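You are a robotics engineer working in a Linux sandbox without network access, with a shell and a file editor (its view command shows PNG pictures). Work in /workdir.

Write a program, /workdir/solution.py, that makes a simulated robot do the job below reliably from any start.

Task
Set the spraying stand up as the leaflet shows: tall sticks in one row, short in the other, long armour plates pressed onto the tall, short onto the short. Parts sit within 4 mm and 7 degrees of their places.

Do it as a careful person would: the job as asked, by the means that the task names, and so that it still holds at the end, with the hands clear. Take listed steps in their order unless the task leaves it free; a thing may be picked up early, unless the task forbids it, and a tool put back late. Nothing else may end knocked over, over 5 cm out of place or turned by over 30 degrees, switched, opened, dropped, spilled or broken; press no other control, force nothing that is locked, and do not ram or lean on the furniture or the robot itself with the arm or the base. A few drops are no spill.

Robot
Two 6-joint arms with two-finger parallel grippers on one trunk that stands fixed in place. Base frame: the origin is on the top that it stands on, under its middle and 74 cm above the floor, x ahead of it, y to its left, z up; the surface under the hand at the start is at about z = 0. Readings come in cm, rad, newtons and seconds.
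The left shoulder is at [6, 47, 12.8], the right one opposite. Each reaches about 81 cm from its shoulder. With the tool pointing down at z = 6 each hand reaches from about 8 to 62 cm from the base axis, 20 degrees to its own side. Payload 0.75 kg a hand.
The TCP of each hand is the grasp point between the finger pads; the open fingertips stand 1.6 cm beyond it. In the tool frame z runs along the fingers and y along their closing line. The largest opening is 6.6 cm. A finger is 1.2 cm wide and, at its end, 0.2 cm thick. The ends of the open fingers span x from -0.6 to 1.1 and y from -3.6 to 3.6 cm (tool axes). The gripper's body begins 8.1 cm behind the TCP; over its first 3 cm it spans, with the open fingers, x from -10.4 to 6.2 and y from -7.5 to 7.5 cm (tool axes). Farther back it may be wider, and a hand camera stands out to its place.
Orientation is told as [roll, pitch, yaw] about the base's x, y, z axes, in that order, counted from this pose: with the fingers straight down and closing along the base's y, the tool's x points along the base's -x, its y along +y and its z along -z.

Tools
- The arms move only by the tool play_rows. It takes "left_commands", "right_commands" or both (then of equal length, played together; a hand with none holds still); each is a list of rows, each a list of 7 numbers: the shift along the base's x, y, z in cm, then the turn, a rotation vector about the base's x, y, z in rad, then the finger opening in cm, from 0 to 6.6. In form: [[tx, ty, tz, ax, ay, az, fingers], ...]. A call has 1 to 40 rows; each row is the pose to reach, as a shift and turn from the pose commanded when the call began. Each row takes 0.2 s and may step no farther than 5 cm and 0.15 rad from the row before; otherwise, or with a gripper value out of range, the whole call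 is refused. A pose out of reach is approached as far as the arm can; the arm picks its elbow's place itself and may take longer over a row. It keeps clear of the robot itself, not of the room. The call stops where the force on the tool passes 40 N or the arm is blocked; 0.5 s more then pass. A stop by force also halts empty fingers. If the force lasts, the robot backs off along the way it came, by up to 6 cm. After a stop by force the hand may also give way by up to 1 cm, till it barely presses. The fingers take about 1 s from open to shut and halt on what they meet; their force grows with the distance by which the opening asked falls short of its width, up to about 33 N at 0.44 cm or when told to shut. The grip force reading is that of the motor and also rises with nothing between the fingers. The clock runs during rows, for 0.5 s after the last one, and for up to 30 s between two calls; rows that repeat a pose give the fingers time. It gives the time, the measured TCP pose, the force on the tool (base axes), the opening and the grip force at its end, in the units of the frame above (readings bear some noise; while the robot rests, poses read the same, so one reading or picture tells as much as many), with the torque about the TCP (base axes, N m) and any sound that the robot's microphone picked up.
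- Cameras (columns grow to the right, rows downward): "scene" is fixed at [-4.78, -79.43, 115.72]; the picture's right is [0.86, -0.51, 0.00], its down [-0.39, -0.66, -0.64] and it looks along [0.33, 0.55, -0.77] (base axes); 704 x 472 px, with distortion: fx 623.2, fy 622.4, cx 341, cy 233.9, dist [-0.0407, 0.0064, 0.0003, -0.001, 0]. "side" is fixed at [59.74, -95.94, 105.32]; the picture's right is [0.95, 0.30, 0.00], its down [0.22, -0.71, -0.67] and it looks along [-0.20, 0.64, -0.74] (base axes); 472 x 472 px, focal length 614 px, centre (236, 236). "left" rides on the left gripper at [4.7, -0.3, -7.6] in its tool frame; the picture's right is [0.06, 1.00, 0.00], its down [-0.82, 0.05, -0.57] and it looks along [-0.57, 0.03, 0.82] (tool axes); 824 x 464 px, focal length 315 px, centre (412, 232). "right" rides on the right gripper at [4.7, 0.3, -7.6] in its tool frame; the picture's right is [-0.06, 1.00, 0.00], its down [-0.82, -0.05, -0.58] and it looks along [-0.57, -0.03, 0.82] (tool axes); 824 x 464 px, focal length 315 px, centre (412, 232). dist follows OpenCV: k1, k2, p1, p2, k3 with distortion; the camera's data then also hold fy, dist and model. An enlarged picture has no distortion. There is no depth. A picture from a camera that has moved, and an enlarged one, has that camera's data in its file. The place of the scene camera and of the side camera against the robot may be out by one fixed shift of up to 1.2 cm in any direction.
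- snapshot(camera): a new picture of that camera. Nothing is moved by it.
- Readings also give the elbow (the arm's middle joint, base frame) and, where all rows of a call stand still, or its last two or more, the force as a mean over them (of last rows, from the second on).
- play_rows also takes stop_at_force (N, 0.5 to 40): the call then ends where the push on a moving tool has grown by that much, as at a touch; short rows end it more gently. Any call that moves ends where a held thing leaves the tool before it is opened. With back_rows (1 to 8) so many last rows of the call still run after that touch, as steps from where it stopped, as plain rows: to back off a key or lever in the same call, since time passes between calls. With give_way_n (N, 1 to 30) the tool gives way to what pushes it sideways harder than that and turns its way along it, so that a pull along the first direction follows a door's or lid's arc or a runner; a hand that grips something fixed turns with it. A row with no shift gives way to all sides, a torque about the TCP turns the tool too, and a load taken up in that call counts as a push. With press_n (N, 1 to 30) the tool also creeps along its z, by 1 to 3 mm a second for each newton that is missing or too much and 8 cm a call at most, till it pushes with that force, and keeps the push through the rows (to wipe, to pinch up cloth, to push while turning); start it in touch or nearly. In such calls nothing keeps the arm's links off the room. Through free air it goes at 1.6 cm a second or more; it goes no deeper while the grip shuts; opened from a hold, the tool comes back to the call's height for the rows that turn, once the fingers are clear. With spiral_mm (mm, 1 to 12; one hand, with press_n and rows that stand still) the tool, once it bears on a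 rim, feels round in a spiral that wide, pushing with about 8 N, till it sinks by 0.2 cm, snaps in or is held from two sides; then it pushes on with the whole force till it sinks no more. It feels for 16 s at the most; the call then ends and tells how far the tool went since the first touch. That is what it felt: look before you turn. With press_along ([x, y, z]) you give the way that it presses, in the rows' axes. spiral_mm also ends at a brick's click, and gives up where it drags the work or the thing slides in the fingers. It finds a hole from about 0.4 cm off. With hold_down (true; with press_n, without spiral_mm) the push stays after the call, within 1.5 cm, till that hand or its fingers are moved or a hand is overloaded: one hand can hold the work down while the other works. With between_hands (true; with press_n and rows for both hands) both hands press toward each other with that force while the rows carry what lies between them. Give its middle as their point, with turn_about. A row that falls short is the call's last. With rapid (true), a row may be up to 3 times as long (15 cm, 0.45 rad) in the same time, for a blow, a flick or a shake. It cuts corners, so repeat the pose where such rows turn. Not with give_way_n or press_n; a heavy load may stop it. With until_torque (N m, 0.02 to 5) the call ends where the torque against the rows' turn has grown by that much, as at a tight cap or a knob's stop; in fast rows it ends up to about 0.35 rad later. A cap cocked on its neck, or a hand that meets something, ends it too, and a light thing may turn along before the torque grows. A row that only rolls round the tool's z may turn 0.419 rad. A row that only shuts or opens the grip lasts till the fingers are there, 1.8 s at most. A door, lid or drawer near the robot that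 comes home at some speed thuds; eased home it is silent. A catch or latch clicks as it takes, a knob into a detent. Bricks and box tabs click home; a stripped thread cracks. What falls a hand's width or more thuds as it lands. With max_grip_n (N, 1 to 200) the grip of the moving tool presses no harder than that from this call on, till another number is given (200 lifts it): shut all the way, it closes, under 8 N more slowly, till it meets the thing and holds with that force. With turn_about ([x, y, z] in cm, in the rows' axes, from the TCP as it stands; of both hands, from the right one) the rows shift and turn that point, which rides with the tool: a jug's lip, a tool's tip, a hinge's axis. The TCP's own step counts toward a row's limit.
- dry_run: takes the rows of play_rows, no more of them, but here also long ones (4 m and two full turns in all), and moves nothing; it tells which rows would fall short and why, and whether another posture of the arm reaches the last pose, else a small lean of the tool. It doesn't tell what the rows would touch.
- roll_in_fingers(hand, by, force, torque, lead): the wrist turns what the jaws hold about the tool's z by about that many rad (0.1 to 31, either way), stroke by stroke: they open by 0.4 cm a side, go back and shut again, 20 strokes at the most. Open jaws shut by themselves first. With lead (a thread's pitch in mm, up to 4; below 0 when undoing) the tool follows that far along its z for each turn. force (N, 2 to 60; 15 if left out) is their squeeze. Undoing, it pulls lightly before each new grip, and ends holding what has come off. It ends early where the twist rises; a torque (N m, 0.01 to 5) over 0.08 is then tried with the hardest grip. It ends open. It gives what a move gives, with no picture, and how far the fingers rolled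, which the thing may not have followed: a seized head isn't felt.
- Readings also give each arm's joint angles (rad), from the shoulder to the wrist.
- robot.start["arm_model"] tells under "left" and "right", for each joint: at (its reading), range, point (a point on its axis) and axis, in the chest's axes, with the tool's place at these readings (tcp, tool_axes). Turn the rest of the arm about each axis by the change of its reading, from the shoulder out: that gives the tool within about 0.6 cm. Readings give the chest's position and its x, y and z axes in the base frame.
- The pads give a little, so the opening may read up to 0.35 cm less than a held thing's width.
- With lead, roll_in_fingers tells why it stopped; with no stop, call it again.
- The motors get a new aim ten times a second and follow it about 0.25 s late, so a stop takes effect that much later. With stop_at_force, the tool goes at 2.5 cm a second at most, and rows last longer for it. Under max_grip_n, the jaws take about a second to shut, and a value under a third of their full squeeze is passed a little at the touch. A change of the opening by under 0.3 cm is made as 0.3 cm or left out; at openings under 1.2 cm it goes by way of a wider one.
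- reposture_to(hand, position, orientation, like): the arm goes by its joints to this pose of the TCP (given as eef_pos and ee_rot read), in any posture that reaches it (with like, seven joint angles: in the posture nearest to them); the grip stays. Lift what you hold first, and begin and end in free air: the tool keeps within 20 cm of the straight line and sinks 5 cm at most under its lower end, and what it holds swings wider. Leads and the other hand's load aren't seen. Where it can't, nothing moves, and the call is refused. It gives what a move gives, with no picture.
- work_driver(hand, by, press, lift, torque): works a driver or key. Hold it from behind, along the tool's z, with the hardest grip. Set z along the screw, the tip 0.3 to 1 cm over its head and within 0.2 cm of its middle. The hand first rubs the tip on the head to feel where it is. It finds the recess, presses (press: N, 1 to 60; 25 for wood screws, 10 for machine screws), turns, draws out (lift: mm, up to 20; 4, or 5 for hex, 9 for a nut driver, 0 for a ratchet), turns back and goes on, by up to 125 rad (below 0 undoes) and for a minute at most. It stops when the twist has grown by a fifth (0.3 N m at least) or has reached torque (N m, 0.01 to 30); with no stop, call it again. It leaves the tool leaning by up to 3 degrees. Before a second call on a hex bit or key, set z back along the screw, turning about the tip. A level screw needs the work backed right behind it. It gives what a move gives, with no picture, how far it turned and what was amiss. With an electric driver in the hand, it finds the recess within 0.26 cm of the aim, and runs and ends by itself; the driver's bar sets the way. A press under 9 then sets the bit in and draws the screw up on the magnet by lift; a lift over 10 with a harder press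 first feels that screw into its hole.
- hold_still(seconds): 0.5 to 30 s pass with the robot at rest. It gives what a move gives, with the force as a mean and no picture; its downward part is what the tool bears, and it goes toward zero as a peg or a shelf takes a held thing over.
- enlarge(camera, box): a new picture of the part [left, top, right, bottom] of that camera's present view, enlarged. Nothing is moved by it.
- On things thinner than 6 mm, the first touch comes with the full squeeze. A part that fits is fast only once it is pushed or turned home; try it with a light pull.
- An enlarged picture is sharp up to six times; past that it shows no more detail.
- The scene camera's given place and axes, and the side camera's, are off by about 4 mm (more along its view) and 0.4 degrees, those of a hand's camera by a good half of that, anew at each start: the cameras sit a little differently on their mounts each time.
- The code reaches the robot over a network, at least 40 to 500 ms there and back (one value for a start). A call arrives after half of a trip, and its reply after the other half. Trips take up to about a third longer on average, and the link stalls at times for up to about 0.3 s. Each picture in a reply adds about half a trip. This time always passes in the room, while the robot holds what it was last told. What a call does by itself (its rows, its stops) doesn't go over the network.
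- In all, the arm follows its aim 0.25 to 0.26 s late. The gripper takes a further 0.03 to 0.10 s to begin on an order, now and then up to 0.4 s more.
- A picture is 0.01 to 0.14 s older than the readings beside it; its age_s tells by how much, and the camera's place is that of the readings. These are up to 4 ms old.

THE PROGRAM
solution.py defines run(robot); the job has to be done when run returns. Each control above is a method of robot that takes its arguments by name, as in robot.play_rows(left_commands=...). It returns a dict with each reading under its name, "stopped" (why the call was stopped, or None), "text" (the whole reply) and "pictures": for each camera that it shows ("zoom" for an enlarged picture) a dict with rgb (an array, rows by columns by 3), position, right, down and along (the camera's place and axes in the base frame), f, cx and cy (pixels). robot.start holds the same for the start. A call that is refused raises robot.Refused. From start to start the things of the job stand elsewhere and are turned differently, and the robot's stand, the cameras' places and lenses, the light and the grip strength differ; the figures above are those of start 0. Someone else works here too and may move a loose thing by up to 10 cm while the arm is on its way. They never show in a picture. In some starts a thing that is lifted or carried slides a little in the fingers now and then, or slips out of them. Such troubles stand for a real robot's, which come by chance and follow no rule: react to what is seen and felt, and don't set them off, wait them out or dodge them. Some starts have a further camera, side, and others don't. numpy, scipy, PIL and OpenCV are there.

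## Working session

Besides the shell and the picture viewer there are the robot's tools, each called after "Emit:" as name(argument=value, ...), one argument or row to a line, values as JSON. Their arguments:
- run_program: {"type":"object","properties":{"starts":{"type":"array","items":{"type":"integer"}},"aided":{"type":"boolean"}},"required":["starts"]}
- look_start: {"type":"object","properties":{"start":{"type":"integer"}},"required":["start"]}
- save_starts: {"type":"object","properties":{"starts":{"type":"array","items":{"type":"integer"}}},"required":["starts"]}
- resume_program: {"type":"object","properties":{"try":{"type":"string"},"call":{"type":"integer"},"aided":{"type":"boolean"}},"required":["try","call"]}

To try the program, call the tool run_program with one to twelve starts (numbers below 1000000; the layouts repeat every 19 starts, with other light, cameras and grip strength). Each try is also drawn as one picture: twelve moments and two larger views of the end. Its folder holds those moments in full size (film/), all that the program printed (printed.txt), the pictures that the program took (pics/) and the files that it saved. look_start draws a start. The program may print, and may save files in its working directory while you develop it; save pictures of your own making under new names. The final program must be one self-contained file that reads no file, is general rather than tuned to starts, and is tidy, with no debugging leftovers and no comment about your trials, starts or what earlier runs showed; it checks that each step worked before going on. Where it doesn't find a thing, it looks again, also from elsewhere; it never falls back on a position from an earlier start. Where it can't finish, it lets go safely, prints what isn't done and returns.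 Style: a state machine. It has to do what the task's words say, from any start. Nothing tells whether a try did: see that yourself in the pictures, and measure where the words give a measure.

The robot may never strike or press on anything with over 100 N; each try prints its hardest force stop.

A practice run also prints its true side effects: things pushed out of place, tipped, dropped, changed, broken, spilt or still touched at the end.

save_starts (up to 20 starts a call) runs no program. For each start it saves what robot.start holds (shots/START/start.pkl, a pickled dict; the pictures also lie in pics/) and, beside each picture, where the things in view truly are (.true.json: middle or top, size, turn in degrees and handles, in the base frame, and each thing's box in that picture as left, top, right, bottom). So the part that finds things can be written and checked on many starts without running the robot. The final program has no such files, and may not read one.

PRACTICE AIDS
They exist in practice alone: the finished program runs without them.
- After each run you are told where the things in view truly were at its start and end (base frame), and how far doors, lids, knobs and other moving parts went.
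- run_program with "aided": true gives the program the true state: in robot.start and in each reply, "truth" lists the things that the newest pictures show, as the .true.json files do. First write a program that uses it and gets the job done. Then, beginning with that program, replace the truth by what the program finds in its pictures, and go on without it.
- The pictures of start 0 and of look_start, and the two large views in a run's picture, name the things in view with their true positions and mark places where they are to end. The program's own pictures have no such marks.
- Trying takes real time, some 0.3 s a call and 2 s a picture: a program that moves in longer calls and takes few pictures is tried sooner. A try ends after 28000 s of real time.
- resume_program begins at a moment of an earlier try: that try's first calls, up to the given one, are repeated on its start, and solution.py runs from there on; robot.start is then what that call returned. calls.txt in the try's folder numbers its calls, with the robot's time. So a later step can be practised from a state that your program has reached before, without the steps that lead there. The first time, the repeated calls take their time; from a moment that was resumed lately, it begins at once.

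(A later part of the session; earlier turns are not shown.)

View /workdir/v/steps.png

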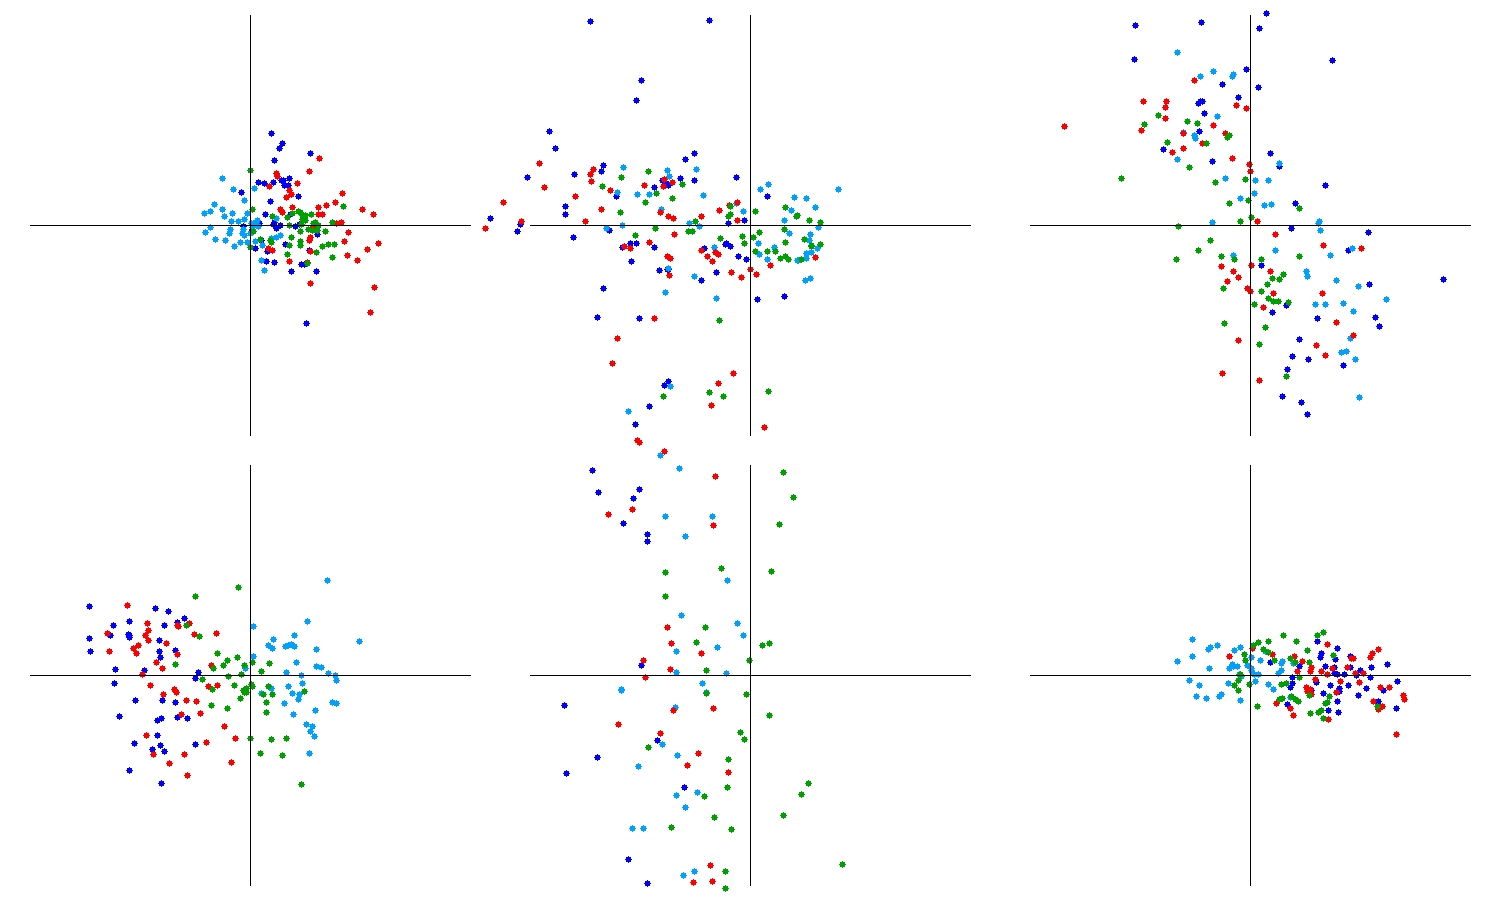

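```bash
cd /workdir; ls; wc -l src/*.py; cat dev/build.sh; cat src/90_job.py
```

```text
__pycache__
dev
pics
runs
shots
solution.py
src
src_016
src_018
src_019
src_028
src_029
src_030
src_031
start0
v
   137 src/10_head.py
   116 src/20_kin.py
   213 src/25_arm.py
   229 src/30_view.py
   198 src/40_locate.py
   420 src/50_things.py
   351 src/60_world.py
   311 src/70_plan.py
    94 src/80_hold.py
   494 src/90_job.py
  2563 total
#!/bin/bash
cd /workdir; cat src/*.py > dev/lib.py; cat src/*.py "$@" > solution.py; python3 -m py_compile solution.py
# -------------------------------------------------------- the state machine

class State(enum.Enum):
    ORIENT = "calibrate the arms and find the fixtures"
    CHOOSE = "decide which part goes where next"
    SEARCH = "look for parts that are not accounted for"
    APPROACH = "hover over the part and measure it"
    GRIP = "close the fingers on the part"
    CARRY = "bring the part over its place"
    ALIGN = "line the part up just above its place"
    INSERT = "put a stick into its hole"
    PRESS = "press a plate onto its stick"
    SET_DOWN = "lay a part on the mat"
    LAY_ASIDE = "get rid of a part that is held badly"
    RELEASE = "let go and draw back"
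    CHECK = "see that the part is where it was put"
    THUMB = "press a stiff plate home with the shut fingers"
    TURN = "turn a mounted plate into line"
    INSPECT = "look over the whole stand"
    RECOVER = "get clear after a step went wrong"
    FINISH = "park the arms and report"


class Job:
    # Tool poses for the first looks, for the left arm: offset from the mat's middle, yaw and lean in degrees.
    SURVEY = [((0, 37, 25), -90, -10), ((-8, 25, 22), 0, -15), ((-10, 20, 20), -180, -5),
              ((4, 17, 20), -70, 5), ((-6, 22, 17), -45, 20), ((6, 32, 20), 40, 0)]
    MAX_TROUBLES, MAX_SEARCHES, MAX_INSPECTIONS, MAX_STATES = 40, 14, 16, 1200
    MAX_FAILURES = 5
    SKEW_TOLERANCE = 3.5 * DEG

    def __init__(self, robot):
        self.robot = robot
        self.random = np.random.default_rng(0)
        self.balance = {name: white_balance(picture["rgb"]) for name, picture in robot.start["pictures"].items()}
        self.world = self.locator = self.arm = None
        self.leg = self.hold = self.place = self.goal = None
        self.twist, self.opening = np.eye(4), WIDE_OPEN
        self.troubles = self.searches = self.inspections = 0
        self.cleared, self.inspected = set(), set()

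    def run(self):
        state = State.ORIENT
        for _ in range(self.MAX_STATES):
            state = self.step(state)
            if state is State.FINISH or self.troubles > self.MAX_TROUBLES:
                break
        if self.hold:
            self.step(State.LAY_ASIDE)
        self.step(State.FINISH)

    def step(self, state):
        try:
            return getattr(self, state.name.lower())()
        except (Trouble, ValueError, self.robot.Refused) as trouble:
            print(f"Could not {state.value}: {trouble}")
            self.troubles += 1
            return State.FINISH if state is State.ORIENT else State.RECOVER

    # Looking and moving

    def look(self):
        name = self.arm.name
        picture = self.robot.snapshot(camera=name)["pictures"][name]
        if self.balance[name] is None:
            self.balance[name] = white_balance(picture["rgb"])
        view = View(picture, self.balance["scene"] if self.balance[name] is None else self.balance[name])
        view.marks = self.locator.locate(self.arm, view)
        return view

    def try_travel(self, T, opening=None):
        """Takes the tool to the pose T, if there is a free way; empty fingers open so far."""
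        arm = self.arm
        balls = self.hold.balls() if self.hold else hand_balls(max(arm.opening, opening))
        waypoints = Room(self.world, arm).path(arm.joints_for(T), balls)
        if waypoints is not None:
            arm.grip = arm.grip if self.hold else opening
            arm.move(waypoints)
        return waypoints is not None

    def travel(self, T, opening=None):
        if not self.try_travel(T, opening):
            raise Trouble(f"there is no free way for the {self.arm.name} arm")

    def park(self):
        self.travel(pose(self.arm.kin.shoulder + (27, 0, 11), tool_rotation(0, 10 * DEG)), self.arm.grip)

    def use(self, arm):
        """Makes this arm the one at work; the other one waits at its own side."""
        if self.arm not in (None, arm):
            self.park()
        self.arm = arm

    def look_at(self, points, weights):
        vantage = find_vantage(self.world, points, weights, self.arm, self.random)
        if vantage is None:
            raise Trouble("no arm can get a view")
        self.use(vantage[0])
        self.travel(vantage[1], WIDE_OPEN)
        return self.look()

    def seek_mat(self):
        """Seeks the mat with the fixed cameras and, failing that, with those on the hands and in new pictures."""
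        pictures = dict(self.robot.start["pictures"])
        for cameras in 2 * [("scene", "side"), ("left", "right")]:
            names = [name for name in cameras if self.balance.get(name) is not None]
            mat = find_mat([View(pictures[name], self.balance[name]) for name in names]) if names else None
            if mat is not None:
                return mat
            pictures.update({name: self.robot.snapshot(camera=name)["pictures"][name] for name in names})
        raise Trouble("the mat does not show")

    def survey(self, arm, jitter):
        self.use(arm)
        views = []
        for shift, yaw, lean in self.SURVEY:
            position = self.world.mat[:3, 3] + np.multiply(shift, (1, arm.side, 1))
            position[:2] += self.random.uniform(-jitter, jitter, 2)
            self.travel(pose(position, tool_rotation(yaw * arm.side * DEG, lean * DEG)), WIDE_OPEN)
            views.append(self.look())
        return [view for view in views if view.marks]

    def find_fixtures(self, views):
        """Seeks the stand, the racks and the leaflet in these views; tells whether stand and racks are known now."""
        world = self.world
        if not self.locator.stand_known:
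            stand = find_stand(views, world.mat)
            if stand is None:
                return False
            world.calibration.x[:3], self.locator.stand_known = stand, True
        for kind in (TALL_STICK, SHORT_STICK):
            rack = None if kind in world.racks else find_rack(views, world.mat, kind)
            if rack is not None:
                world.add_rack(kind, rack, views)
        world.leaflet = find_leaflet(views, world.mat)
        return len(world.racks) == 2

    def measure_hold(self, strict=True):
        """Looks how the part sits in the fingers; unless strict, it is enough that they feel it."""
        view = self.look()
        if self.hold.lost or (not self.hold.measure(view, self.world) and strict):
            raise Trouble(f"the {self.hold.kind.name} does not show in the fingers")
        return view

    def place_pose(self):
        """The pose in which the held part is to be let go."""
        return (self.world.seat(*self.place.mount) if self.place.mount else self.place.T) @ self.twist

    def over_place(self, height):
        """The point so far above where the held part's foot is to end."""
        return apply(self.place_pose(), (height - self.hold.kind.half[2]) * EZ)

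    def miss(self):
        """How far the held part's foot is beside its place, and how far above it."""
        gap = apply(self.arm.tool, self.hold.foot) - self.over_place(0)
        return np.linalg.norm(gap[:2]), gap[2]

    def reach_mounted(self, T):
        """Hovers over the mounted plate in question as if it had the pose T; returns the leg that grips it so."""
        part = self.world.mounted[self.place.mount]
        part.failures += 1
        self.inspected.clear()
        self.leg = leg = find_handle(self.world, part, T)
        if leg is None:
            raise Trouble(f"the {part.kind.name} is out of reach")
        self.use(leg.arm)
        self.travel(backed(T @ leg.grasp, BACK_OFF), leg.opening)
        self.look()
        return leg

    # Choosing

    def blocked_later(self):
        """A leg that moves a plate from where the growing rows would wall it in, or None."""
        world, later = self.world, copy.copy(self.world)
        stand = Solids([(world.calibration.stand, (*STAND_HALF, STAND_TOP))])
        for part in world.loose:
            kind, earlier = part.kind, list(STEPS)[:list(STEPS).index(part.kind)]
            pending = {place.mount: Part(other, place.T) for other in earlier for place in world.open_places(other)}
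            if isinstance(kind, Stick) or not pending or part in self.cleared or stand.distance(part.centre) > 5.9:
                continue
            later.loose = [other for other in world.loose if other.kind not in earlier]
            later.mounted = {**world.mounted, **pending}
            now, then = (Planner(state, kind, [part]).route(state.resting_places(kind), direct=True)
                         for state in (world, later))
            if now and (then is None or then.cost > now.cost + 1.5) and part.failures < 3:
                return Planner(world, kind, [part]).route(world.resting_places(kind, upright=True)) or now
            self.cleared.add(part)
        return None

    def next_leg(self, kind):
        """The next leg towards the place that is begun or, else, the one that is hardest to fill."""
        world = self.world
        parts = [part for part in world.loose if part.kind is kind and part.failures < self.MAX_FAILURES]
        planner = Planner(world, kind, parts)
        places = [place for place in world.open_places(kind) if world.is_free(kind, place.T)]
        for choice in ([place for place in places if place.mount == self.goal], places):
            routes = [(leg, place) for place in choice for leg in [planner.route([place])] if leg]
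            if routes:
                leg, place = max(routes, key=lambda route: route[0].cost)
                self.goal = place.mount
                return leg
        for part in world.loose:
            if not all(world.is_free(kind, place.T, only=part) for place in world.open_places(kind)):
                return Planner(world, part.kind, [part]).route(world.resting_places(part.kind))
        return None

    def touch_up(self):
        """The state that sets right a mounted plate which is not home or not in line, or None."""
        for mount, part in self.world.mounted.items():
            if isinstance(part.kind, Plate) and part.failures < self.MAX_FAILURES:
                self.place = Place(self.world.seat(*mount), mount=mount)
                if not part.home and part.failures < self.MAX_FAILURES - 1:
                    return State.THUMB
                if abs(self.world.skew(mount)) > self.SKEW_TOLERANCE:
                    return State.TURN
        return None

    # States

    def orient(self):
        mat = self.seek_mat()
        calibration = Calibration(("left", "right"), np.r_[mat[:2, 3], 0])
        arms = [Arm(self.robot, name, calibration) for name in ("left", "right")]
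        self.world, self.locator, self.arm = World(calibration, mat, arms), Locator(calibration, mat, arms), arms[1]
        views = {arm: [] for arm in arms}
        for turn, arm in enumerate(3 * arms):
            views[arm] = views[arm][-3:] + self.survey(arm, 3.0 * (turn > 1))
            seen = sum(views.values(), [])
            if min(map(len, views.values())) >= 3 and self.find_fixtures(seen):
                self.world.suspect()
                for view in seen:
                    self.world.scan(view)
                return State.CHOOSE
        raise Trouble("the stand or a rack of sticks does not show")

    def choose(self):
        world, self.leg = self.world, None
        kind = next((kind for kind in STEPS if world.open_places(kind)), None)
        state = self.touch_up()
        if state or kind is None:
            return state or State.INSPECT
        if any(world.missing(kind) > 0 for kind in STEPS) and self.searches < self.MAX_SEARCHES:
            return State.SEARCH
        self.leg = self.blocked_later() or self.next_leg(kind)
        if self.leg is None:
            self.searches, self.troubles = 0, self.troubles + 5
            world.loose = [part for part in world.loose if part.kind.colour != kind.colour]
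            world.suspect()
            raise Trouble(f"no {kind.name} is in sight and in reach")
        return State.APPROACH

    def search(self):
        world = self.world
        self.searches += 1
        doubtful = [part.centre + 0.7 * EZ for part in world.loose if isinstance(part.kind, Plate)
                    and part.best_scale < (17 if world.missing(part.kind) < 0 else 12)]
        world.scan(self.look_at(np.vstack([world.cells, *doubtful]), np.r_[world.unseen + 1e-6, [3.0] * len(doubtful)]))
        if all(world.missing(kind) <= 0 for kind in STEPS):
            self.searches = 0
        return State.CHOOSE

    def approach(self):
        leg, world = self.leg, self.world
        part, kind = leg.part, leg.part.kind
        part.failures += 0.4
        self.inspected.clear()
        self.use(leg.arm)
        for _ in range(3):
            hover = backed(part.T @ leg.grasp, BACK_OFF)
            self.travel(hover, leg.opening)
            view = self.look()
            if not world.study(part, view):
                world.forget(part)
                raise Trouble(f"the {kind.name} does not show where it was")
            world.scan(view)
            leg.opening = Room(world, self.arm, part).opening_for(part.T @ leg.grasp, leg.width)
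            if part not in world.loose or part.kind is not kind or leg.opening is None:
                break
            if is_near(hover, backed(part.T @ leg.grasp, BACK_OFF), 1.0, 8 * DEG):
                return State.GRIP
        return State.CHOOSE

    def grip(self):
        leg, arm, part = self.leg, self.arm, self.leg.part
        part.failures += 0.6
        arm.grip, before = leg.opening, part.T
        arm.glide(backed(part.T @ leg.grasp, 2.2))
        if not self.world.study(part, self.look()) or not is_near(before, part.T, 0.6, 10 * DEG):
            raise Trouble(f"the {part.kind.name} is not where it was")
        if arm.settle(part.T @ leg.grasp, Hold.PADS[:3, 3]) > 0.5:
            raise Trouble(f"the fingers do not get down to the {part.kind.name}")
        hold = Hold(arm, part, leg.width)
        arm.set_grip(0)
        if not leg.width - 0.45 < arm.opening < leg.width + 0.6:
            raise Trouble(f"the fingers closed to {arm.opening} cm on a {part.kind.name}")
        self.hold, self.place, self.twist = hold, leg.place, np.eye(4)
        self.world.loose.remove(part)
        if isinstance(part.kind, Stick) and part.upright:
            arm.creep(hold.pinch, part.centre * [1, 1, 0] + (apply(arm.tool, hold.pinch)[2] + 1.2) * EZ, stride=0.65)
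        arm.glide(shifted(arm.tool, (part.centre[2] + LIFT - apply(arm.tool, hold.T[:3, 3])[2]) * EZ), speed=1.0)
        return State.CARRY

    def carry(self):
        hold, world = self.hold, self.world
        hold.attempts += 1
        if hold.attempts > 9:
            return State.LAY_ASIDE
        self.measure_hold(strict=False)
        room, grasps = Room(world, self.arm), Grasps([(inv(hold.T), hold.width, 0.0, hold.firm)])
        places = []
        if hold.attempts <= 6:
            places = [self.place] + (world.open_places(hold.kind) if self.place.mount else [])
        for place in places + world.resting_places(hold.kind):
            on_mat = not (place.mount or place.in_hole)
            reach = Reach([room], hold.kind, place, grasps, hold.kind.SETTLING if on_mat else (0,))
            reach.check(0, 0)
            if np.isfinite(reach.best[0, 0]) and world.is_ready(hold.kind, place):
                chosen, self.opening = reach.choices[0, 0]
                self.place, self.twist = place, inv(place.T) @ chosen
                if self.try_travel(shifted(chosen @ inv(hold.T), LIFT * EZ)):
                    return State.ALIGN
        return State.LAY_ASIDE

    def align(self):
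        hold, arm, place = self.hold, self.arm, self.place
        before = hold.T
        self.world.scan(self.measure_hold(strict=False))
        if not is_near(before, hold.T, 0.8, 8 * DEG) or not self.world.is_ready(hold.kind, place):
            return State.CARRY
        if not (place.mount or place.in_hole):
            return State.SET_DOWN
        if np.linalg.norm(offset(self.place_pose(), arm.tool @ hold.T)[3:]) > 2 * DEG or self.miss()[0] > 0.5:
            arm.glide(shifted(self.place_pose() @ inv(hold.T), (LIFT - 0.3) * EZ), speed=1.0)
        stick = isinstance(hold.kind, Stick)
        arm.creep(hold.foot, self.over_place(0.4 + (Stick.PEG if stick else Stick.PIN)), stride=0.7)
        for _ in range(3):
            self.measure_hold()
            if self.miss()[0] < 0.17:
                return State.INSERT if stick else State.PRESS
            arm.trim(hold.foot, self.over_place(0))
        raise Trouble(f"the {hold.kind.name} does not come over its place")

    def insert(self):
        """The stick is led all the way in; it is never let fall into its hole."""
        hold, arm = self.hold, self.arm
        self.world.calibration.loosen_stand()
        arm.creep(hold.foot, self.over_place(Stick.PEG - 0.8))
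        self.measure_hold()
        aside, height = self.miss()
        if aside > 0.4 or height > Stick.PEG - 0.35:
            raise Trouble(f"the {hold.kind.name} misses its hole")
        arm.creep(hold.pinch, self.over_place(np.linalg.norm(hold.pinch - hold.foot)))
        return State.RELEASE

    def press(self):
        """The plate is tried lightly on its pin, and eased again, before it is loaded."""
        hold, arm = self.hold, self.arm
        self.world.calibration.loosen_stand()
        snaps = arm.snaps
        for height in (0.0, 1.1, 0.0):
            if arm.snaps == snaps:
                arm.creep(hold.foot, self.over_place(height))
        if arm.snaps == snaps and self.miss()[1] < 0.8:
            for _ in arm.push(hold.foot, self.over_place(0.25)[2], (6, 9, 12, 15, 18, 20, 22, 24, 26)):
                if arm.snaps > snaps or not -0.45 < self.miss()[1] < 0.65:
                    break
            arm.relax()
        hold.part.home = arm.snaps > snaps
        if not hold.part.home:
            self.measure_hold()
            if self.miss()[1] < -0.8:
                self.world.strike_off((hold.kind.stick, self.place.mount[1]))
            if not is_near(arm.tool @ hold.T, self.place_pose(), 0.5, 10 * DEG):
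                raise Trouble(f"the {hold.kind.name} does not go onto its pin")
        return State.RELEASE

    def set_down(self):
        self.arm.settle(shifted(self.place_pose() @ inv(self.hold.T), 0.08 * EZ), self.hold.T[:3, 3])
        return State.RELEASE

    def lay_aside(self):
        arm, hold = self.arm, self.hold
        tool = next((tool for tool in find_drops(self.world, hold) if self.try_travel(shifted(tool, LIFT * EZ))), None)
        self.look()
        if tool is None:
            below = [shifted(arm.tool, -depth * EZ) for depth in np.arange(0, 30, 0.2)]
            gaps = np.minimum(*Room(self.world, arm).gaps(arm.joints_for(below), hold.balls()))
            tool = below[np.argmin(gaps > 0.2)]
        arm.settle(tool, hold.T[:3, 3])
        arm.set_grip(arm.opening + 1.5)
        self.hold, self.searches = None, 0
        self.world.suspect(apply(arm.tool, hold.T[:3, 3]))
        arm.glide(backed(arm.tool, BACK_OFF))
        self.world.scan(self.look())
        return State.CHOOSE

    def release(self):
        arm, part, place = self.arm, self.hold.part, self.place
        self.hold = self.leg = None
        part.T, part.sights, part.failures = place.T, [], 0
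        if place.mount:
            self.world.mounted[place.mount] = part
        else:
            self.world.loose.append(part)
        arm.set_grip(self.opening)
        arm.glide(backed(arm.tool, BACK_OFF))
        return State.CHECK

    def check(self):
        view = self.look()
        if self.place.mount:
            self.world.verify(self.place.mount, view)
        self.world.scan(view)
        return State.CHOOSE

    def thumb(self):
        leg = self.reach_mounted(self.place.T)
        arm, part, seat, snaps = self.arm, leg.part, self.world.seat(*self.place.mount), self.arm.snaps
        arm.set_grip(0)
        tool, top = seat @ leg.grasp, apply(seat, part.kind.half * EZ)
        tip = min(finger_corners(0, 1, FINGER[:1])[::2], key=lambda corner: apply(tool, corner)[2])
        arm.glide(shifted(tool, top + 1.4 * EZ - apply(tool, tip)), speed=1.0)
        arm.trim(tip, top)
        arm.creep(tip, top + 0.6 * EZ)
        if np.linalg.norm((apply(arm.tool, tip) - top)[:2]) > 0.35:
            raise Trouble(f"the fingers do not come over the {part.kind.name}")
        for _ in arm.push(tip, top[2] + 0.2, range(8, 37, 4)):
            if arm.snaps > snaps or apply(arm.tool, tip)[2] < top[2] - 0.6:
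                break
        arm.relax()
        part.home = arm.snaps > snaps
        arm.glide(shifted(backed(arm.tool, BACK_OFF - 2), EZ))
        arm.set_grip(WIDE_OPEN)
        return State.CHECK

    def turn(self):
        """Fingers that shut on a plate's sides turn it, with its stick, into line with themselves."""
        mount = self.place.mount
        skew = self.world.skew(mount)
        twist = flat_pose(0, 0, skew - np.clip(skew, -20 * DEG, 20 * DEG))
        leg = self.reach_mounted(self.place.T @ twist)
        arm, aim = self.arm, self.world.seat(*mount) @ twist
        arm.glide(backed(aim @ leg.grasp, 2.2))
        if arm.settle(aim @ leg.grasp, Hold.PADS[:3, 3]) > 0.4:
            raise Trouble(f"the fingers do not get round the {leg.part.kind.name}")
        arm.set_grip(0)
        arm.set_grip(leg.opening)
        leg.part.T = aim
        arm.glide(backed(arm.tool, BACK_OFF))
        return State.CHECK

    def inspect(self):
        world = self.world
        waiting = [mount for mount in world.mounted if isinstance(mount[0], Plate) and mount not in self.inspected]
        if not waiting or self.inspections >= self.MAX_INSPECTIONS:
            return State.FINISH
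        self.inspections += 1
        tops = np.array([world.seat(*mount)[:3, 3] + 0.8 * EZ for mount in waiting])
        view = self.look_at(tops, np.ones(len(tops)))
        self.inspected.update(mount for mount in waiting if world.verify(mount, view))
        return State.CHOOSE

    def recover(self):
        arm, hold = self.arm, self.hold
        if hold and not hold.lost:
            aside, height = self.miss()
            if aside < 2 and height < LIFT - 0.5:
                arm.creep(hold.foot, apply(arm.tool, hold.foot) + (LIFT - max(height, 0)) * EZ)
            return State.CARRY
        if hold:
            self.hold, self.searches = None, 0
            self.world.suspect(arm.tool[:3, 3])
        elif self.leg:
            self.world.failed_grasps.append((self.leg.arm, self.leg.part.T @ self.leg.grasp))
        arm.set_grip(max(arm.opening + 1.0, 3.0))
        if np.minimum(*Room(self.world, arm).gaps(arm.q, hand_balls(arm.opening))) < 1.5:
            arm.glide(backed(arm.tool, 4.0))
        self.world.scan(self.look())
        return State.CHOOSE

    def finish(self):
        mounted = self.world.mounted if self.world else {}
        undone = [f"{kind.name} {hole % 4 + 1}" for kind, holes in STEPS.items() for hole in holes
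                  if (kind, hole) not in mounted or (isinstance(kind, Plate) and not (
                      mounted[kind, hole].home and abs(self.world.skew((kind, hole))) < 7 * DEG))]
        print("Not done: " + ", ".join(undone) if undone else "The stand is set up.")
        if self.arm:
            self.park()
        return State.FINISH


def run(robot):
    Job(robot).run()
```

```bash
cd /workdir; cat src/10_head.py src/20_kin.py src/25_arm.py
```

```text
"""Sets up the spraying stand: tall sticks, long plates, short sticks, short plates.

The arms are calibrated as they work, from what the hand cameras see of the
mat's grid and the stand's rings. Every part is located, picked, measured in
the fingers, put in its place and then checked in a new picture.
Lengths are in cm, angles in rad; poses are 4 x 4 matrices in the base frame.
"""
import copy
import enum
import itertools
from dataclasses import dataclass, field

import cv2
import numpy as np
from numpy.linalg import inv
from scipy.ndimage import gaussian_filter1d
from scipy.spatial.transform import Rotation

DEG = np.pi / 180
PIXEL_CENTRE = 0.5
EX, EY, EZ = np.eye(3)
CORNERS = np.array(list(itertools.product((-1, 1), repeat=3)))
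LATTICE = np.mgrid[-1:1:9j, -1:1:5j, -1:1:9j].reshape(3, -1).T

# Sizes of the things on the table.
MAT_HALF = np.array([15.0, 40.0])
MAT_TOP = 0.8
GRID_STEP = 5.0
GRID_MARGIN = 2.0
LABEL = np.array([[x, y, MAT_TOP] for x in (-15.1, -13.2) for y in (21.5, 37.7)])
STAND_HALF = np.array([5.8, 11.3])
STAND_TOP = 3.2
HOLE_PITCH = 5.4
RING_RADIUS = 0.78
RACK_HALF = np.array([1.8, 10.0, 0.95])
RACK_TOP = 2.7
RACK_HOLES = np.array([[0, y, RACK_HALF[2]] for y in (-7.5, -2.5, 2.5, 7.5)])
LEAFLET_WIDTH, LEAFLET_LENGTH, LEAFLET_SLOPE = 42.5, 28.0, 56 * DEG
HOLES = np.array([[row * HOLE_PITCH / 2, col * HOLE_PITCH / 2, STAND_TOP]
                  for row in (1, -1) for col in (-3, -1, 1, 3)])


class Trouble(Exception):
    """A step did not work; the state machine decides what to do about it."""


# ---------------------------------------------------------------- geometry

def unit(v):
    v = np.asarray(v, float)
    return v / np.maximum(np.linalg.norm(v, axis=-1, keepdims=True), 1e-12)


def rot(vector):
    return Rotation.from_rotvec(vector).as_matrix()


def rotvec(matrix):
    return Rotation.from_matrix(matrix).as_rotvec()


def pose(position=(0, 0, 0), rotation=None):
    T = np.eye(4)
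    T[:3, 3] = position
    if rotation is not None:
        T[:3, :3] = rotation
    return T


def flat_pose(x, y, yaw, z=0.0):
    return pose((x, y, z), rot(EZ * yaw))


def apply(T, points):
    return np.asarray(points, float) @ T[:3, :3].T + T[:3, 3]


def shifted(T, shift):
    T = np.array(T)
    T[..., :3, 3] += shift
    return T


def backed(T, distance):
    """Tool poses drawn back along their fingers."""
    return shifted(T, -distance * T[..., :3, 2])


def nudged(T, step):
    """T shifted by step[:3] and turned by step[3:], both in its own axes."""
    return T @ pose(step[:3], rot(step[3:]))


def offset(A, B):
    """The step that nudges A onto B."""
    D = inv(A) @ B
    return np.r_[D[:3, 3], rotvec(D[:3, :3])]


def is_near(A, B, distance, angle):
    step = offset(A, B)
    return np.linalg.norm(step[:3]) < distance and np.linalg.norm(step[3:]) < angle


def angle_between(a, b):
    return float(np.arccos(np.clip(unit(a) @ unit(b), -1, 1)))


def angle_about(axis, a, b):
    """Signed angle about axis from a to b; a and b may be stacks of vectors."""
    a = a - (a @ axis)[..., None] * axis
    b = b - (b @ axis)[..., None] * axis
    return np.arctan2(np.cross(a, b) @ axis, np.sum(a * b, -1))


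def wrap(angle):
    return (angle + np.pi) % (2 * np.pi) - np.pi


def ramp(value, low, high):
    return np.clip((value - low) / (high - low), 0, 1)


def orthonormal(columns):
    u, _, v = np.linalg.svd(np.array(columns, float).T)
    return u @ v


def camera_pose(picture):
    return pose(picture["position"], orthonormal([picture[key] for key in ("right", "down", "along")]))


def tool_rotation(yaw, lean=0.0):
    """Fingers down, then leant towards the heading yaw; the camera trails behind."""
    return rot(EZ * yaw) @ rot(-EY * lean) @ np.diag([-1.0, 1.0, -1.0])


# -------------------------------------------------------------- kinematics

class Kinematics:
    """Forward and inverse kinematics of one arm, for stacks of postures."""
    MOVING = [0, 1, 3, 4, 5, 6]

    def __init__(self, model, chest):
        self.q0 = np.array(model["at"])[self.MOVING]
        self.limits = np.array(model["range"])[self.MOVING]
        self.points = np.array(model["point"])[self.MOVING] + chest
        self.axes = unit(np.array(model["axis"])[self.MOVING])
        self.tool = pose(np.array(model["tcp"]) + chest, orthonormal(model["tool_axes"]))
        self.cross = np.array([np.cross(np.eye(3), axis) for axis in self.axes])
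        self.shoulder, elbow, wrist = self.points[[1, 2, 4]]
        self.wrist_in_tool = apply(inv(self.tool), wrist)
        outward = unit((wrist - self.shoulder) * [1, 1, 0])
        bones = np.array([elbow - self.shoulder, wrist - elbow])
        self.lengths = np.linalg.norm(bones, axis=1)
        upper, fore = np.arctan2(bones[:, 2], bones @ outward)
        self.angles0 = np.array([np.arctan2(outward[1], outward[0]), upper, fore - upper])
        self.signs = np.sign([self.axes[0, 2], *(self.axes[1:3] @ np.cross(outward, EZ))])
        self.bend0 = angle_about(self.axes[4], self.axes[3], self.axes[5])

    def _turn(self, joint, angle):
        K, angle = self.cross[joint], np.asarray(angle)[..., None, None]
        return np.eye(3) + np.sin(angle) * K + (1 - np.cos(angle)) * (K @ K)

    def chain(self, q):
        """Tool poses, and a point and the axis of every joint."""
        q = np.asarray(q, float)
        R = np.broadcast_to(np.eye(3), q.shape[:-1] + (3, 3))
        t = np.zeros(q.shape[:-1] + (3,))
        points, axes = [], []
        for j in range(6):
            points.append(R @ self.points[j] + t)
            axes.append(R @ self.axes[j])
            R = R @ self._turn(j, q[..., j] - self.q0[j])
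            t = points[-1] - R @ self.points[j]
        T = np.zeros(q.shape[:-1] + (4, 4))
        T[..., :3, :3], T[..., :3, 3], T[..., 3, 3] = R, t, 1
        return T @ self.tool, np.stack(points, -2), np.stack(axes, -2)

    def forward(self, q):
        return self.chain(q)[0]

    def inverse(self, T):
        """Elbow-up postures for the tool poses T; NaN where out of reach."""
        R = T[..., :3, :3]
        wrist = R @ self.wrist_in_tool + T[..., :3, 3] - self.shoulder
        span = np.linalg.norm(wrist, axis=-1)
        a, b = self.lengths
        with np.errstate(invalid="ignore"):
            upper = np.arcsin(wrist[..., 2] / span) + np.arccos((a * a + span ** 2 - b * b) / (2 * a * span))
            elbow = -np.arccos((span ** 2 - a * a - b * b) / (2 * a * b))
        angles = np.stack([np.arctan2(wrist[..., 1], wrist[..., 0]), upper, elbow], -1)
        turn = np.zeros(span.shape + (6,))
        turn[..., :3] = wrap(angles - self.angles0) * self.signs
        arm = self._turn(0, turn[..., 0]) @ self._turn(1, turn[..., 1]) @ self._turn(2, turn[..., 2])
        rest = np.swapaxes(arm, -1, -2) @ R @ self.tool[:3, :3].T
        roll_axis = rest @ self.axes[5]
        bend = np.arccos(np.clip(roll_axis @ self.axes[3], -1, 1))
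        turn[..., 4] = np.sign(self.bend0) * bend - self.bend0
        bent = self._turn(4, turn[..., 4])
        turn[..., 3] = angle_about(self.axes[3], bent @ self.axes[5], roll_axis)
        rest = np.swapaxes(self._turn(3, turn[..., 3]) @ bent, -1, -2) @ rest
        turn[..., 5] = angle_about(self.axes[5], self.axes[4], rest @ self.axes[4])
        return wrap(self.q0 + turn)

    def comfort(self, q):
        """Least room left (rad) to a joint limit, a stretched elbow or a straight wrist."""
        limits = np.minimum(q - self.limits[:, 0], self.limits[:, 1] - q).min(-1)
        elbow = -(self.angles0[2] + self.signs[2] * (q[..., 2] - self.q0[2])) - 0.35
        wrist = np.abs(self.bend0 + q[..., 4] - self.q0[4]) - 0.25
        return np.nan_to_num(np.minimum(limits, np.minimum(elbow, wrist)), nan=-9.0)

    def gravity_arms(self, q):
        """Lever of the hand's weight about each joint, in units of 30 cm."""
        T, points, axes = self.chain(q)
        centre = T[..., :3, 3] - 12 * T[..., :3, 2] - 2 * T[..., :3, 0]
        return np.sum(axes * np.cross(centre[..., None, :] - points, -EZ), -1) / 30


class Calibration:
    """Kalman filter over both arms' errors and the stand's place on the mat."""
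    OFFSET, SAG, PLAY, BASE, EYE = slice(0, 6), slice(6, 12), slice(12, 18), slice(18, 21), slice(21, 27)
    SIZE = 27
    PLAY_SIGMA = np.array([1.5, 1.5, 1.5, 2.5, 2.5, 3.0]) * 1e-3

    def __init__(self, names, stand):
        per_arm = np.r_[np.array([2, 2, 2, 4, 4, 4]) * DEG, 0, 0.01, 0.01, 0.02, 0.02, 0,
                        self.PLAY_SIGMA, 1.5, 1.5, 0.4, [0.25] * 3, [0.3 * DEG] * 3]
        self.blocks = {name: slice(3 + i * self.SIZE, 3 + (i + 1) * self.SIZE) for i, name in enumerate(names)}
        self.x = np.r_[stand, np.zeros(self.SIZE * len(names))]
        self.P = np.diag(np.r_[0.2, 0.2, 1.0 * DEG, np.tile(per_arm, len(names))] ** 2)

    @property
    def stand(self):
        return flat_pose(*self.x[:3])

    def errors(self, name):
        return self.x[self.blocks[name]]

    def loosen_stand(self):
        """A push may shift the stand within its cleats."""
        self.P[:3, :3] += np.diag([0.06, 0.06, 0.25 * DEG]) ** 2

    def forget_play(self, name, travel):
        """The play in a joint changes as the arm moves on."""
        keep = np.exp(-(np.abs(travel) + 0.3 * np.abs(travel).max()) / 0.15)
        index = np.arange(len(self.x))[self.blocks[name]][self.PLAY]
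        self.x[index] *= keep
        self.P[index] *= keep[:, None]
        self.P[:, index] *= keep
        self.P[index, index] += (1 - keep ** 2) * self.PLAY_SIGMA ** 2


# -------------------------------------------------------------------- arms

WIDE_OPEN = 6.6
FINGER_TIP = 1.65
# Cross-sections of a finger in tool axes: z, x from, x to, gap behind the pad, thickness.
FINGER = np.array([[FINGER_TIP, -0.35, 0.7, 0.0, 0.2], [0.0, -1.0, 0.95, 0.05, 0.9], [-2.0, -2.0, 1.45, 0.2, 1.8],
                   [-4.6, -3.2, 2.5, 0.4, 2.7], [-5.6, -3.0, 2.4, 0.4, 2.7]])
# Balls that cover the rest of the hand, in tool axes: x, y, z, radius.
HAND_BODY = np.array([[x, y, -8.6, 1.7] for x in (-1.4, 1.4) for y in np.linspace(-6.3, 6.3, 8)]
                     + [[4.8, y, -8.7, 1.9] for y in (-0.7, 0.7)] + [[3.2, 0, -11.0, 2.2]]
                     + [[x, 0, -11.7, 3.0] for x in (-4.5, -7.3, -10.0)]
                     + [[0, y, -12.0, 3.3] for y in (-2, 2)] + [[0, 0, -16.0, 3.5], [0, 0, -20.0, 4.0]])


def finger_corners(opening, side, sections=FINGER):
    return np.array([[x, side * (opening / 2 + y), z]
                     for z, x0, x1, y0, y1 in sections for x in (x0, x1) for y in (y0, y1)])


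def finger_skin():
    """Small balls spread over the surface of the shut finger on the +y side."""
    balls = []
    for z in (FINGER_TIP, 1.0, 0.3, -0.5, -1.3, -2.2, -3.3, -4.6, -6.2):
        x0, x1, y0, y1 = (np.interp(-z, -FINGER[:, 0], FINGER[:, k]) for k in range(1, 5))
        balls += [[x, y, z, 0.2 * ramp(-z, 0, 4)]
                  for x in np.linspace(x0, x1, int((x1 - x0) / 1.3) + 2) for y in (y0, y1)]
    return np.array(balls)


FINGER_SKIN = finger_skin()


def hand_balls(opening):
    finger = FINGER_SKIN + [0, opening / 2, 0, 0]
    return np.vstack([finger, finger * [1, -1, 1, 1], HAND_BODY])


class Arm:
    """One arm: where its hand truly is, and moves that allow for the joints' friction and give."""
    FRICTION = np.array([2.5, 10.5, 7.5, 3.0, 3.0, 2.5]) * 1e-3
    STICKING = np.array([0, 1, 1, 0, 0, 0])
    STIFFNESS = np.array([90, 280, 340, 60, 220, 50]) * 100.0

    def __init__(self, robot, name, calibration):
        self.robot, self.name, self.calibration = robot, name, calibration
        start = robot.start
        self.kin = Kinematics(start["arm_model"][name], np.array(start["chest position"]))
        self.side = np.sign(self.kin.shoulder[1])
        self.grip = WIDE_OPEN
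        self.snaps = self.looks = 0
        self.read(start)
        self.eye = inv(self.kin.forward(self.q)) @ camera_pose(start["pictures"][name])
        self.command = self.q_seen = self.q

    def read(self, reply):
        angles = Rotation.from_euler("xyz", reply[self.name + "_ee_rot"]).as_matrix()
        q = self.kin.inverse(pose(reply[self.name + "_eef_pos"], angles @ tool_rotation(0)))
        joints = np.array(reply[self.name + "_joint angles"])[Kinematics.MOVING]
        self.q = (q + joints) / 2 if np.all(np.abs(q - joints) < 0.02) else joints
        self.opening = reply[self.name + "_opening"]
        self.snaps += "snap" in str(reply.get("heard", ""))

    def read_camera(self, camera):
        """Takes the joints' state from a picture's camera pose, and averages the camera's place on the hand."""
        self.looks += 1
        if self.looks < 6:
            self.eye = nudged(self.eye, offset(self.eye, inv(self.kin.forward(self.q)) @ camera) / (self.looks + 1))
        q = self.kin.inverse(camera @ inv(self.eye))
        self.q = q if np.all(np.abs(q - self.q) < 0.02) else self.q
        self.calibration.forget_play(self.name, self.q - self.q_seen)
        self.q_seen = self.q

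    def _bias(self, q, errors):
        C = Calibration
        return errors[..., C.OFFSET] + errors[..., C.PLAY] + errors[..., C.SAG] * self.kin.gravity_arms(q)

    def tool_at(self, q, errors=None):
        """The true tool pose at these joint readings."""
        errors = self.calibration.errors(self.name) if errors is None else errors
        T = self.kin.forward(q + self._bias(q, errors))
        T[..., :3, 3] += errors[..., Calibration.BASE]
        return T

    def camera_in_tool(self, errors=None):
        errors = self.calibration.errors(self.name) if errors is None else errors
        return nudged(self.eye, errors[Calibration.EYE])

    @property
    def tool(self):
        return self.tool_at(self.q)

    def joints_for(self, T):
        """The joint readings at which the tool truly has the poses T."""
        errors = self.calibration.errors(self.name)
        q = self.kin.inverse(shifted(np.asarray(T), -errors[Calibration.BASE]))
        return q - self._bias(q - errors[Calibration.OFFSET], errors)

    def bones(self, q):
        """The true tool poses, and the places of shoulder, elbow and wrist."""
        errors = self.calibration.errors(self.name)
        tools, points, _ = self.kin.chain(q + self._bias(q, errors))
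        return shifted(tools, errors[Calibration.BASE]), points[..., [1, 2, 4], :] + errors[Calibration.BASE]

    def play(self, commands):
        """Sends joint commands as rows; returns why the call stopped, or None."""
        origin, poses = self.kin.forward(self.command), self.kin.forward(commands)
        rows = np.c_[poses[:, :3, 3] - origin[:3, 3], rotvec(poses[:, :3, :3] @ origin[:3, :3].T),
                     np.full(len(poses), self.grip)]
        reply = self.robot.play_rows(**{self.name + "_commands": rows.tolist()})
        self.read(reply)
        stopped = reply["stopped"] or next((reply[key] for key in reply if "out of reach" in key), None)
        self.command = self.q if stopped else commands[-1]
        return stopped

    def run(self, commands):
        for part in np.array_split(np.array(commands), -(-len(commands) // 22)):
            stopped = self.play(part)
            if stopped:
                raise Trouble(f"the {self.name} arm was stopped: {stopped}")

    def _eased(self, a, b, speed):
        """Joint commands from a to b, gentle at both ends and within the limits of a row."""
        poses = self.kin.forward(np.linspace(a, b, 21))
        shift = np.linalg.norm(np.diff(poses[:, :3, 3], axis=0), axis=1).max() * 20
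        turn = np.linalg.norm(rotvec(poses[1:, :3, :3] @ poses[:-1, :3, :3].swapaxes(1, 2)), axis=1).max() * 20
        count = max(1, int(np.ceil(max(shift / speed, turn / 0.135))))
        pace = np.ones(1) if count == 1 else np.r_[0.5, np.ones(count - 1), 0.5]
        return list(a + (np.cumsum(pace) / pace.sum())[:, None] * (b - a))

    def move(self, waypoints, speed=4.0):
        """Moves through joint waypoints, each command leading its goal by the joint's friction."""
        if not np.all(np.isfinite(waypoints)):
            raise Trouble(f"a pose is out of the {self.name} arm's reach")
        start = q = self.q
        lead, commands = self.command - q, []
        for goal in waypoints:
            command = q + lead
            lead = lead + (np.sign(goal - q) * self.FRICTION - lead) * ramp(np.abs(goal - q), 0.0008, 0.003)
            commands += self._eased(command, goal + lead, speed)
            q = goal
        lead = lead * self.STICKING
        self.run(commands + commands[-1:] + [q + lead])
        lag = np.clip(self.command - self.q, -self.FRICTION, self.FRICTION)
        self.command = self.q + np.where(np.abs(q - start) > 0.015, lead, lag)

    def glide(self, T, speed=1.5):
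        """Moves the tool straight to the pose T."""
        start, way = self.tool, offset(self.tool, T)
        count = int(np.ceil(max(np.linalg.norm(way[:3]) / 1.5, np.linalg.norm(way[3:]) / 0.1, 1)))
        self.move(self.joints_for([nudged(start, way * k / count) for k in range(1, count + 1)]), speed)

    def _levers(self, point):
        """How a point of the tool moves with each joint."""
        tool, pivots, axes = self.kin.chain(self.q)
        return np.cross(axes, apply(tool, point) - pivots).T

    def _sidestep(self, point, target):
        """The change, in the joints that stick least, that brings a point of the tool plumb over target."""
        ease = np.array([1.0, 0.0, 0.0, 1.5, 2.0, 0.0])
        J = self._levers(point)[:2] * ease
        return ease * (J.T @ np.linalg.solve(J @ J.T + 9 * np.eye(2), (target - apply(self.tool, point))[:2]))

    def trim(self, point, target, tolerance=0.1):
        for _ in range(3):
            if np.linalg.norm((target - apply(self.tool, point))[:2]) > tolerance:
                self.move([self.q + self._sidestep(point, target)], speed=1.0)

    def creep(self, point, target, stride=0.5):
        """Takes a point of the tool up or down to target in short steps that keep it plumb; stops if held up."""
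        way, stalls = np.sign(target[2] - apply(self.tool, point)[2]), 0
        while stalls < 2:
            height = apply(self.tool, point)[2]
            left = way * (target[2] - height)
            if left < 0.12:
                break
            step = left / np.ceil(left / stride) + 0.2 * (stalls > 0 and left > 0.45)
            here, there = self.joints_for([self.tool, shifted(self.tool, way * step * EZ)])
            self.move([self.q + there - here + 0.8 * self._sidestep(point, target)], speed=0.6)
            stalls = 0 if way * (apply(self.tool, point)[2] - height) > 0.3 * step else stalls + 1

    def settle(self, T, point, speed=1.0):
        """Glides to the pose T and brings a point of the tool to its place there; returns the miss."""
        target = apply(T, point)
        for _ in range(2):
            self.glide(T, speed)
            if abs(apply(self.tool, point)[2] - target[2]) < 0.12:
                break
        self.trim(point, target)
        if abs(apply(self.tool, point)[2] - target[2]) > 0.22:
            self.creep(point, target)
        return np.linalg.norm(apply(self.tool, point) - target)

    def push(self, point, height, forces):
        """Presses a point of the tool down on something about so high, by each force in turn, and keeps it plumb."""
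        tool, start, levers = self.kin.forward(self.q), apply(self.tool, point), self._levers(point)
        aside, drop = np.zeros(2), min(height - start[2], 0)
        for force in forces:
            give = -levers[2] * force / self.STIFFNESS
            command = (self.kin.inverse(shifted(tool, np.r_[aside, drop]))
                       + give + np.tanh(give / self.FRICTION) * self.FRICTION)
            self.run([(command + self.command) / 2, command, command])
            yield force
            gone = apply(self.tool, point) - start
            aside, drop = aside - 0.5 * gone[:2], gone[2]

    def relax(self):
        self.run(self._eased(self.command, self.q, 1.5))

        self.grip = float(min(opening, WIDE_OPEN))
        self.run([self.command] * 3)
```

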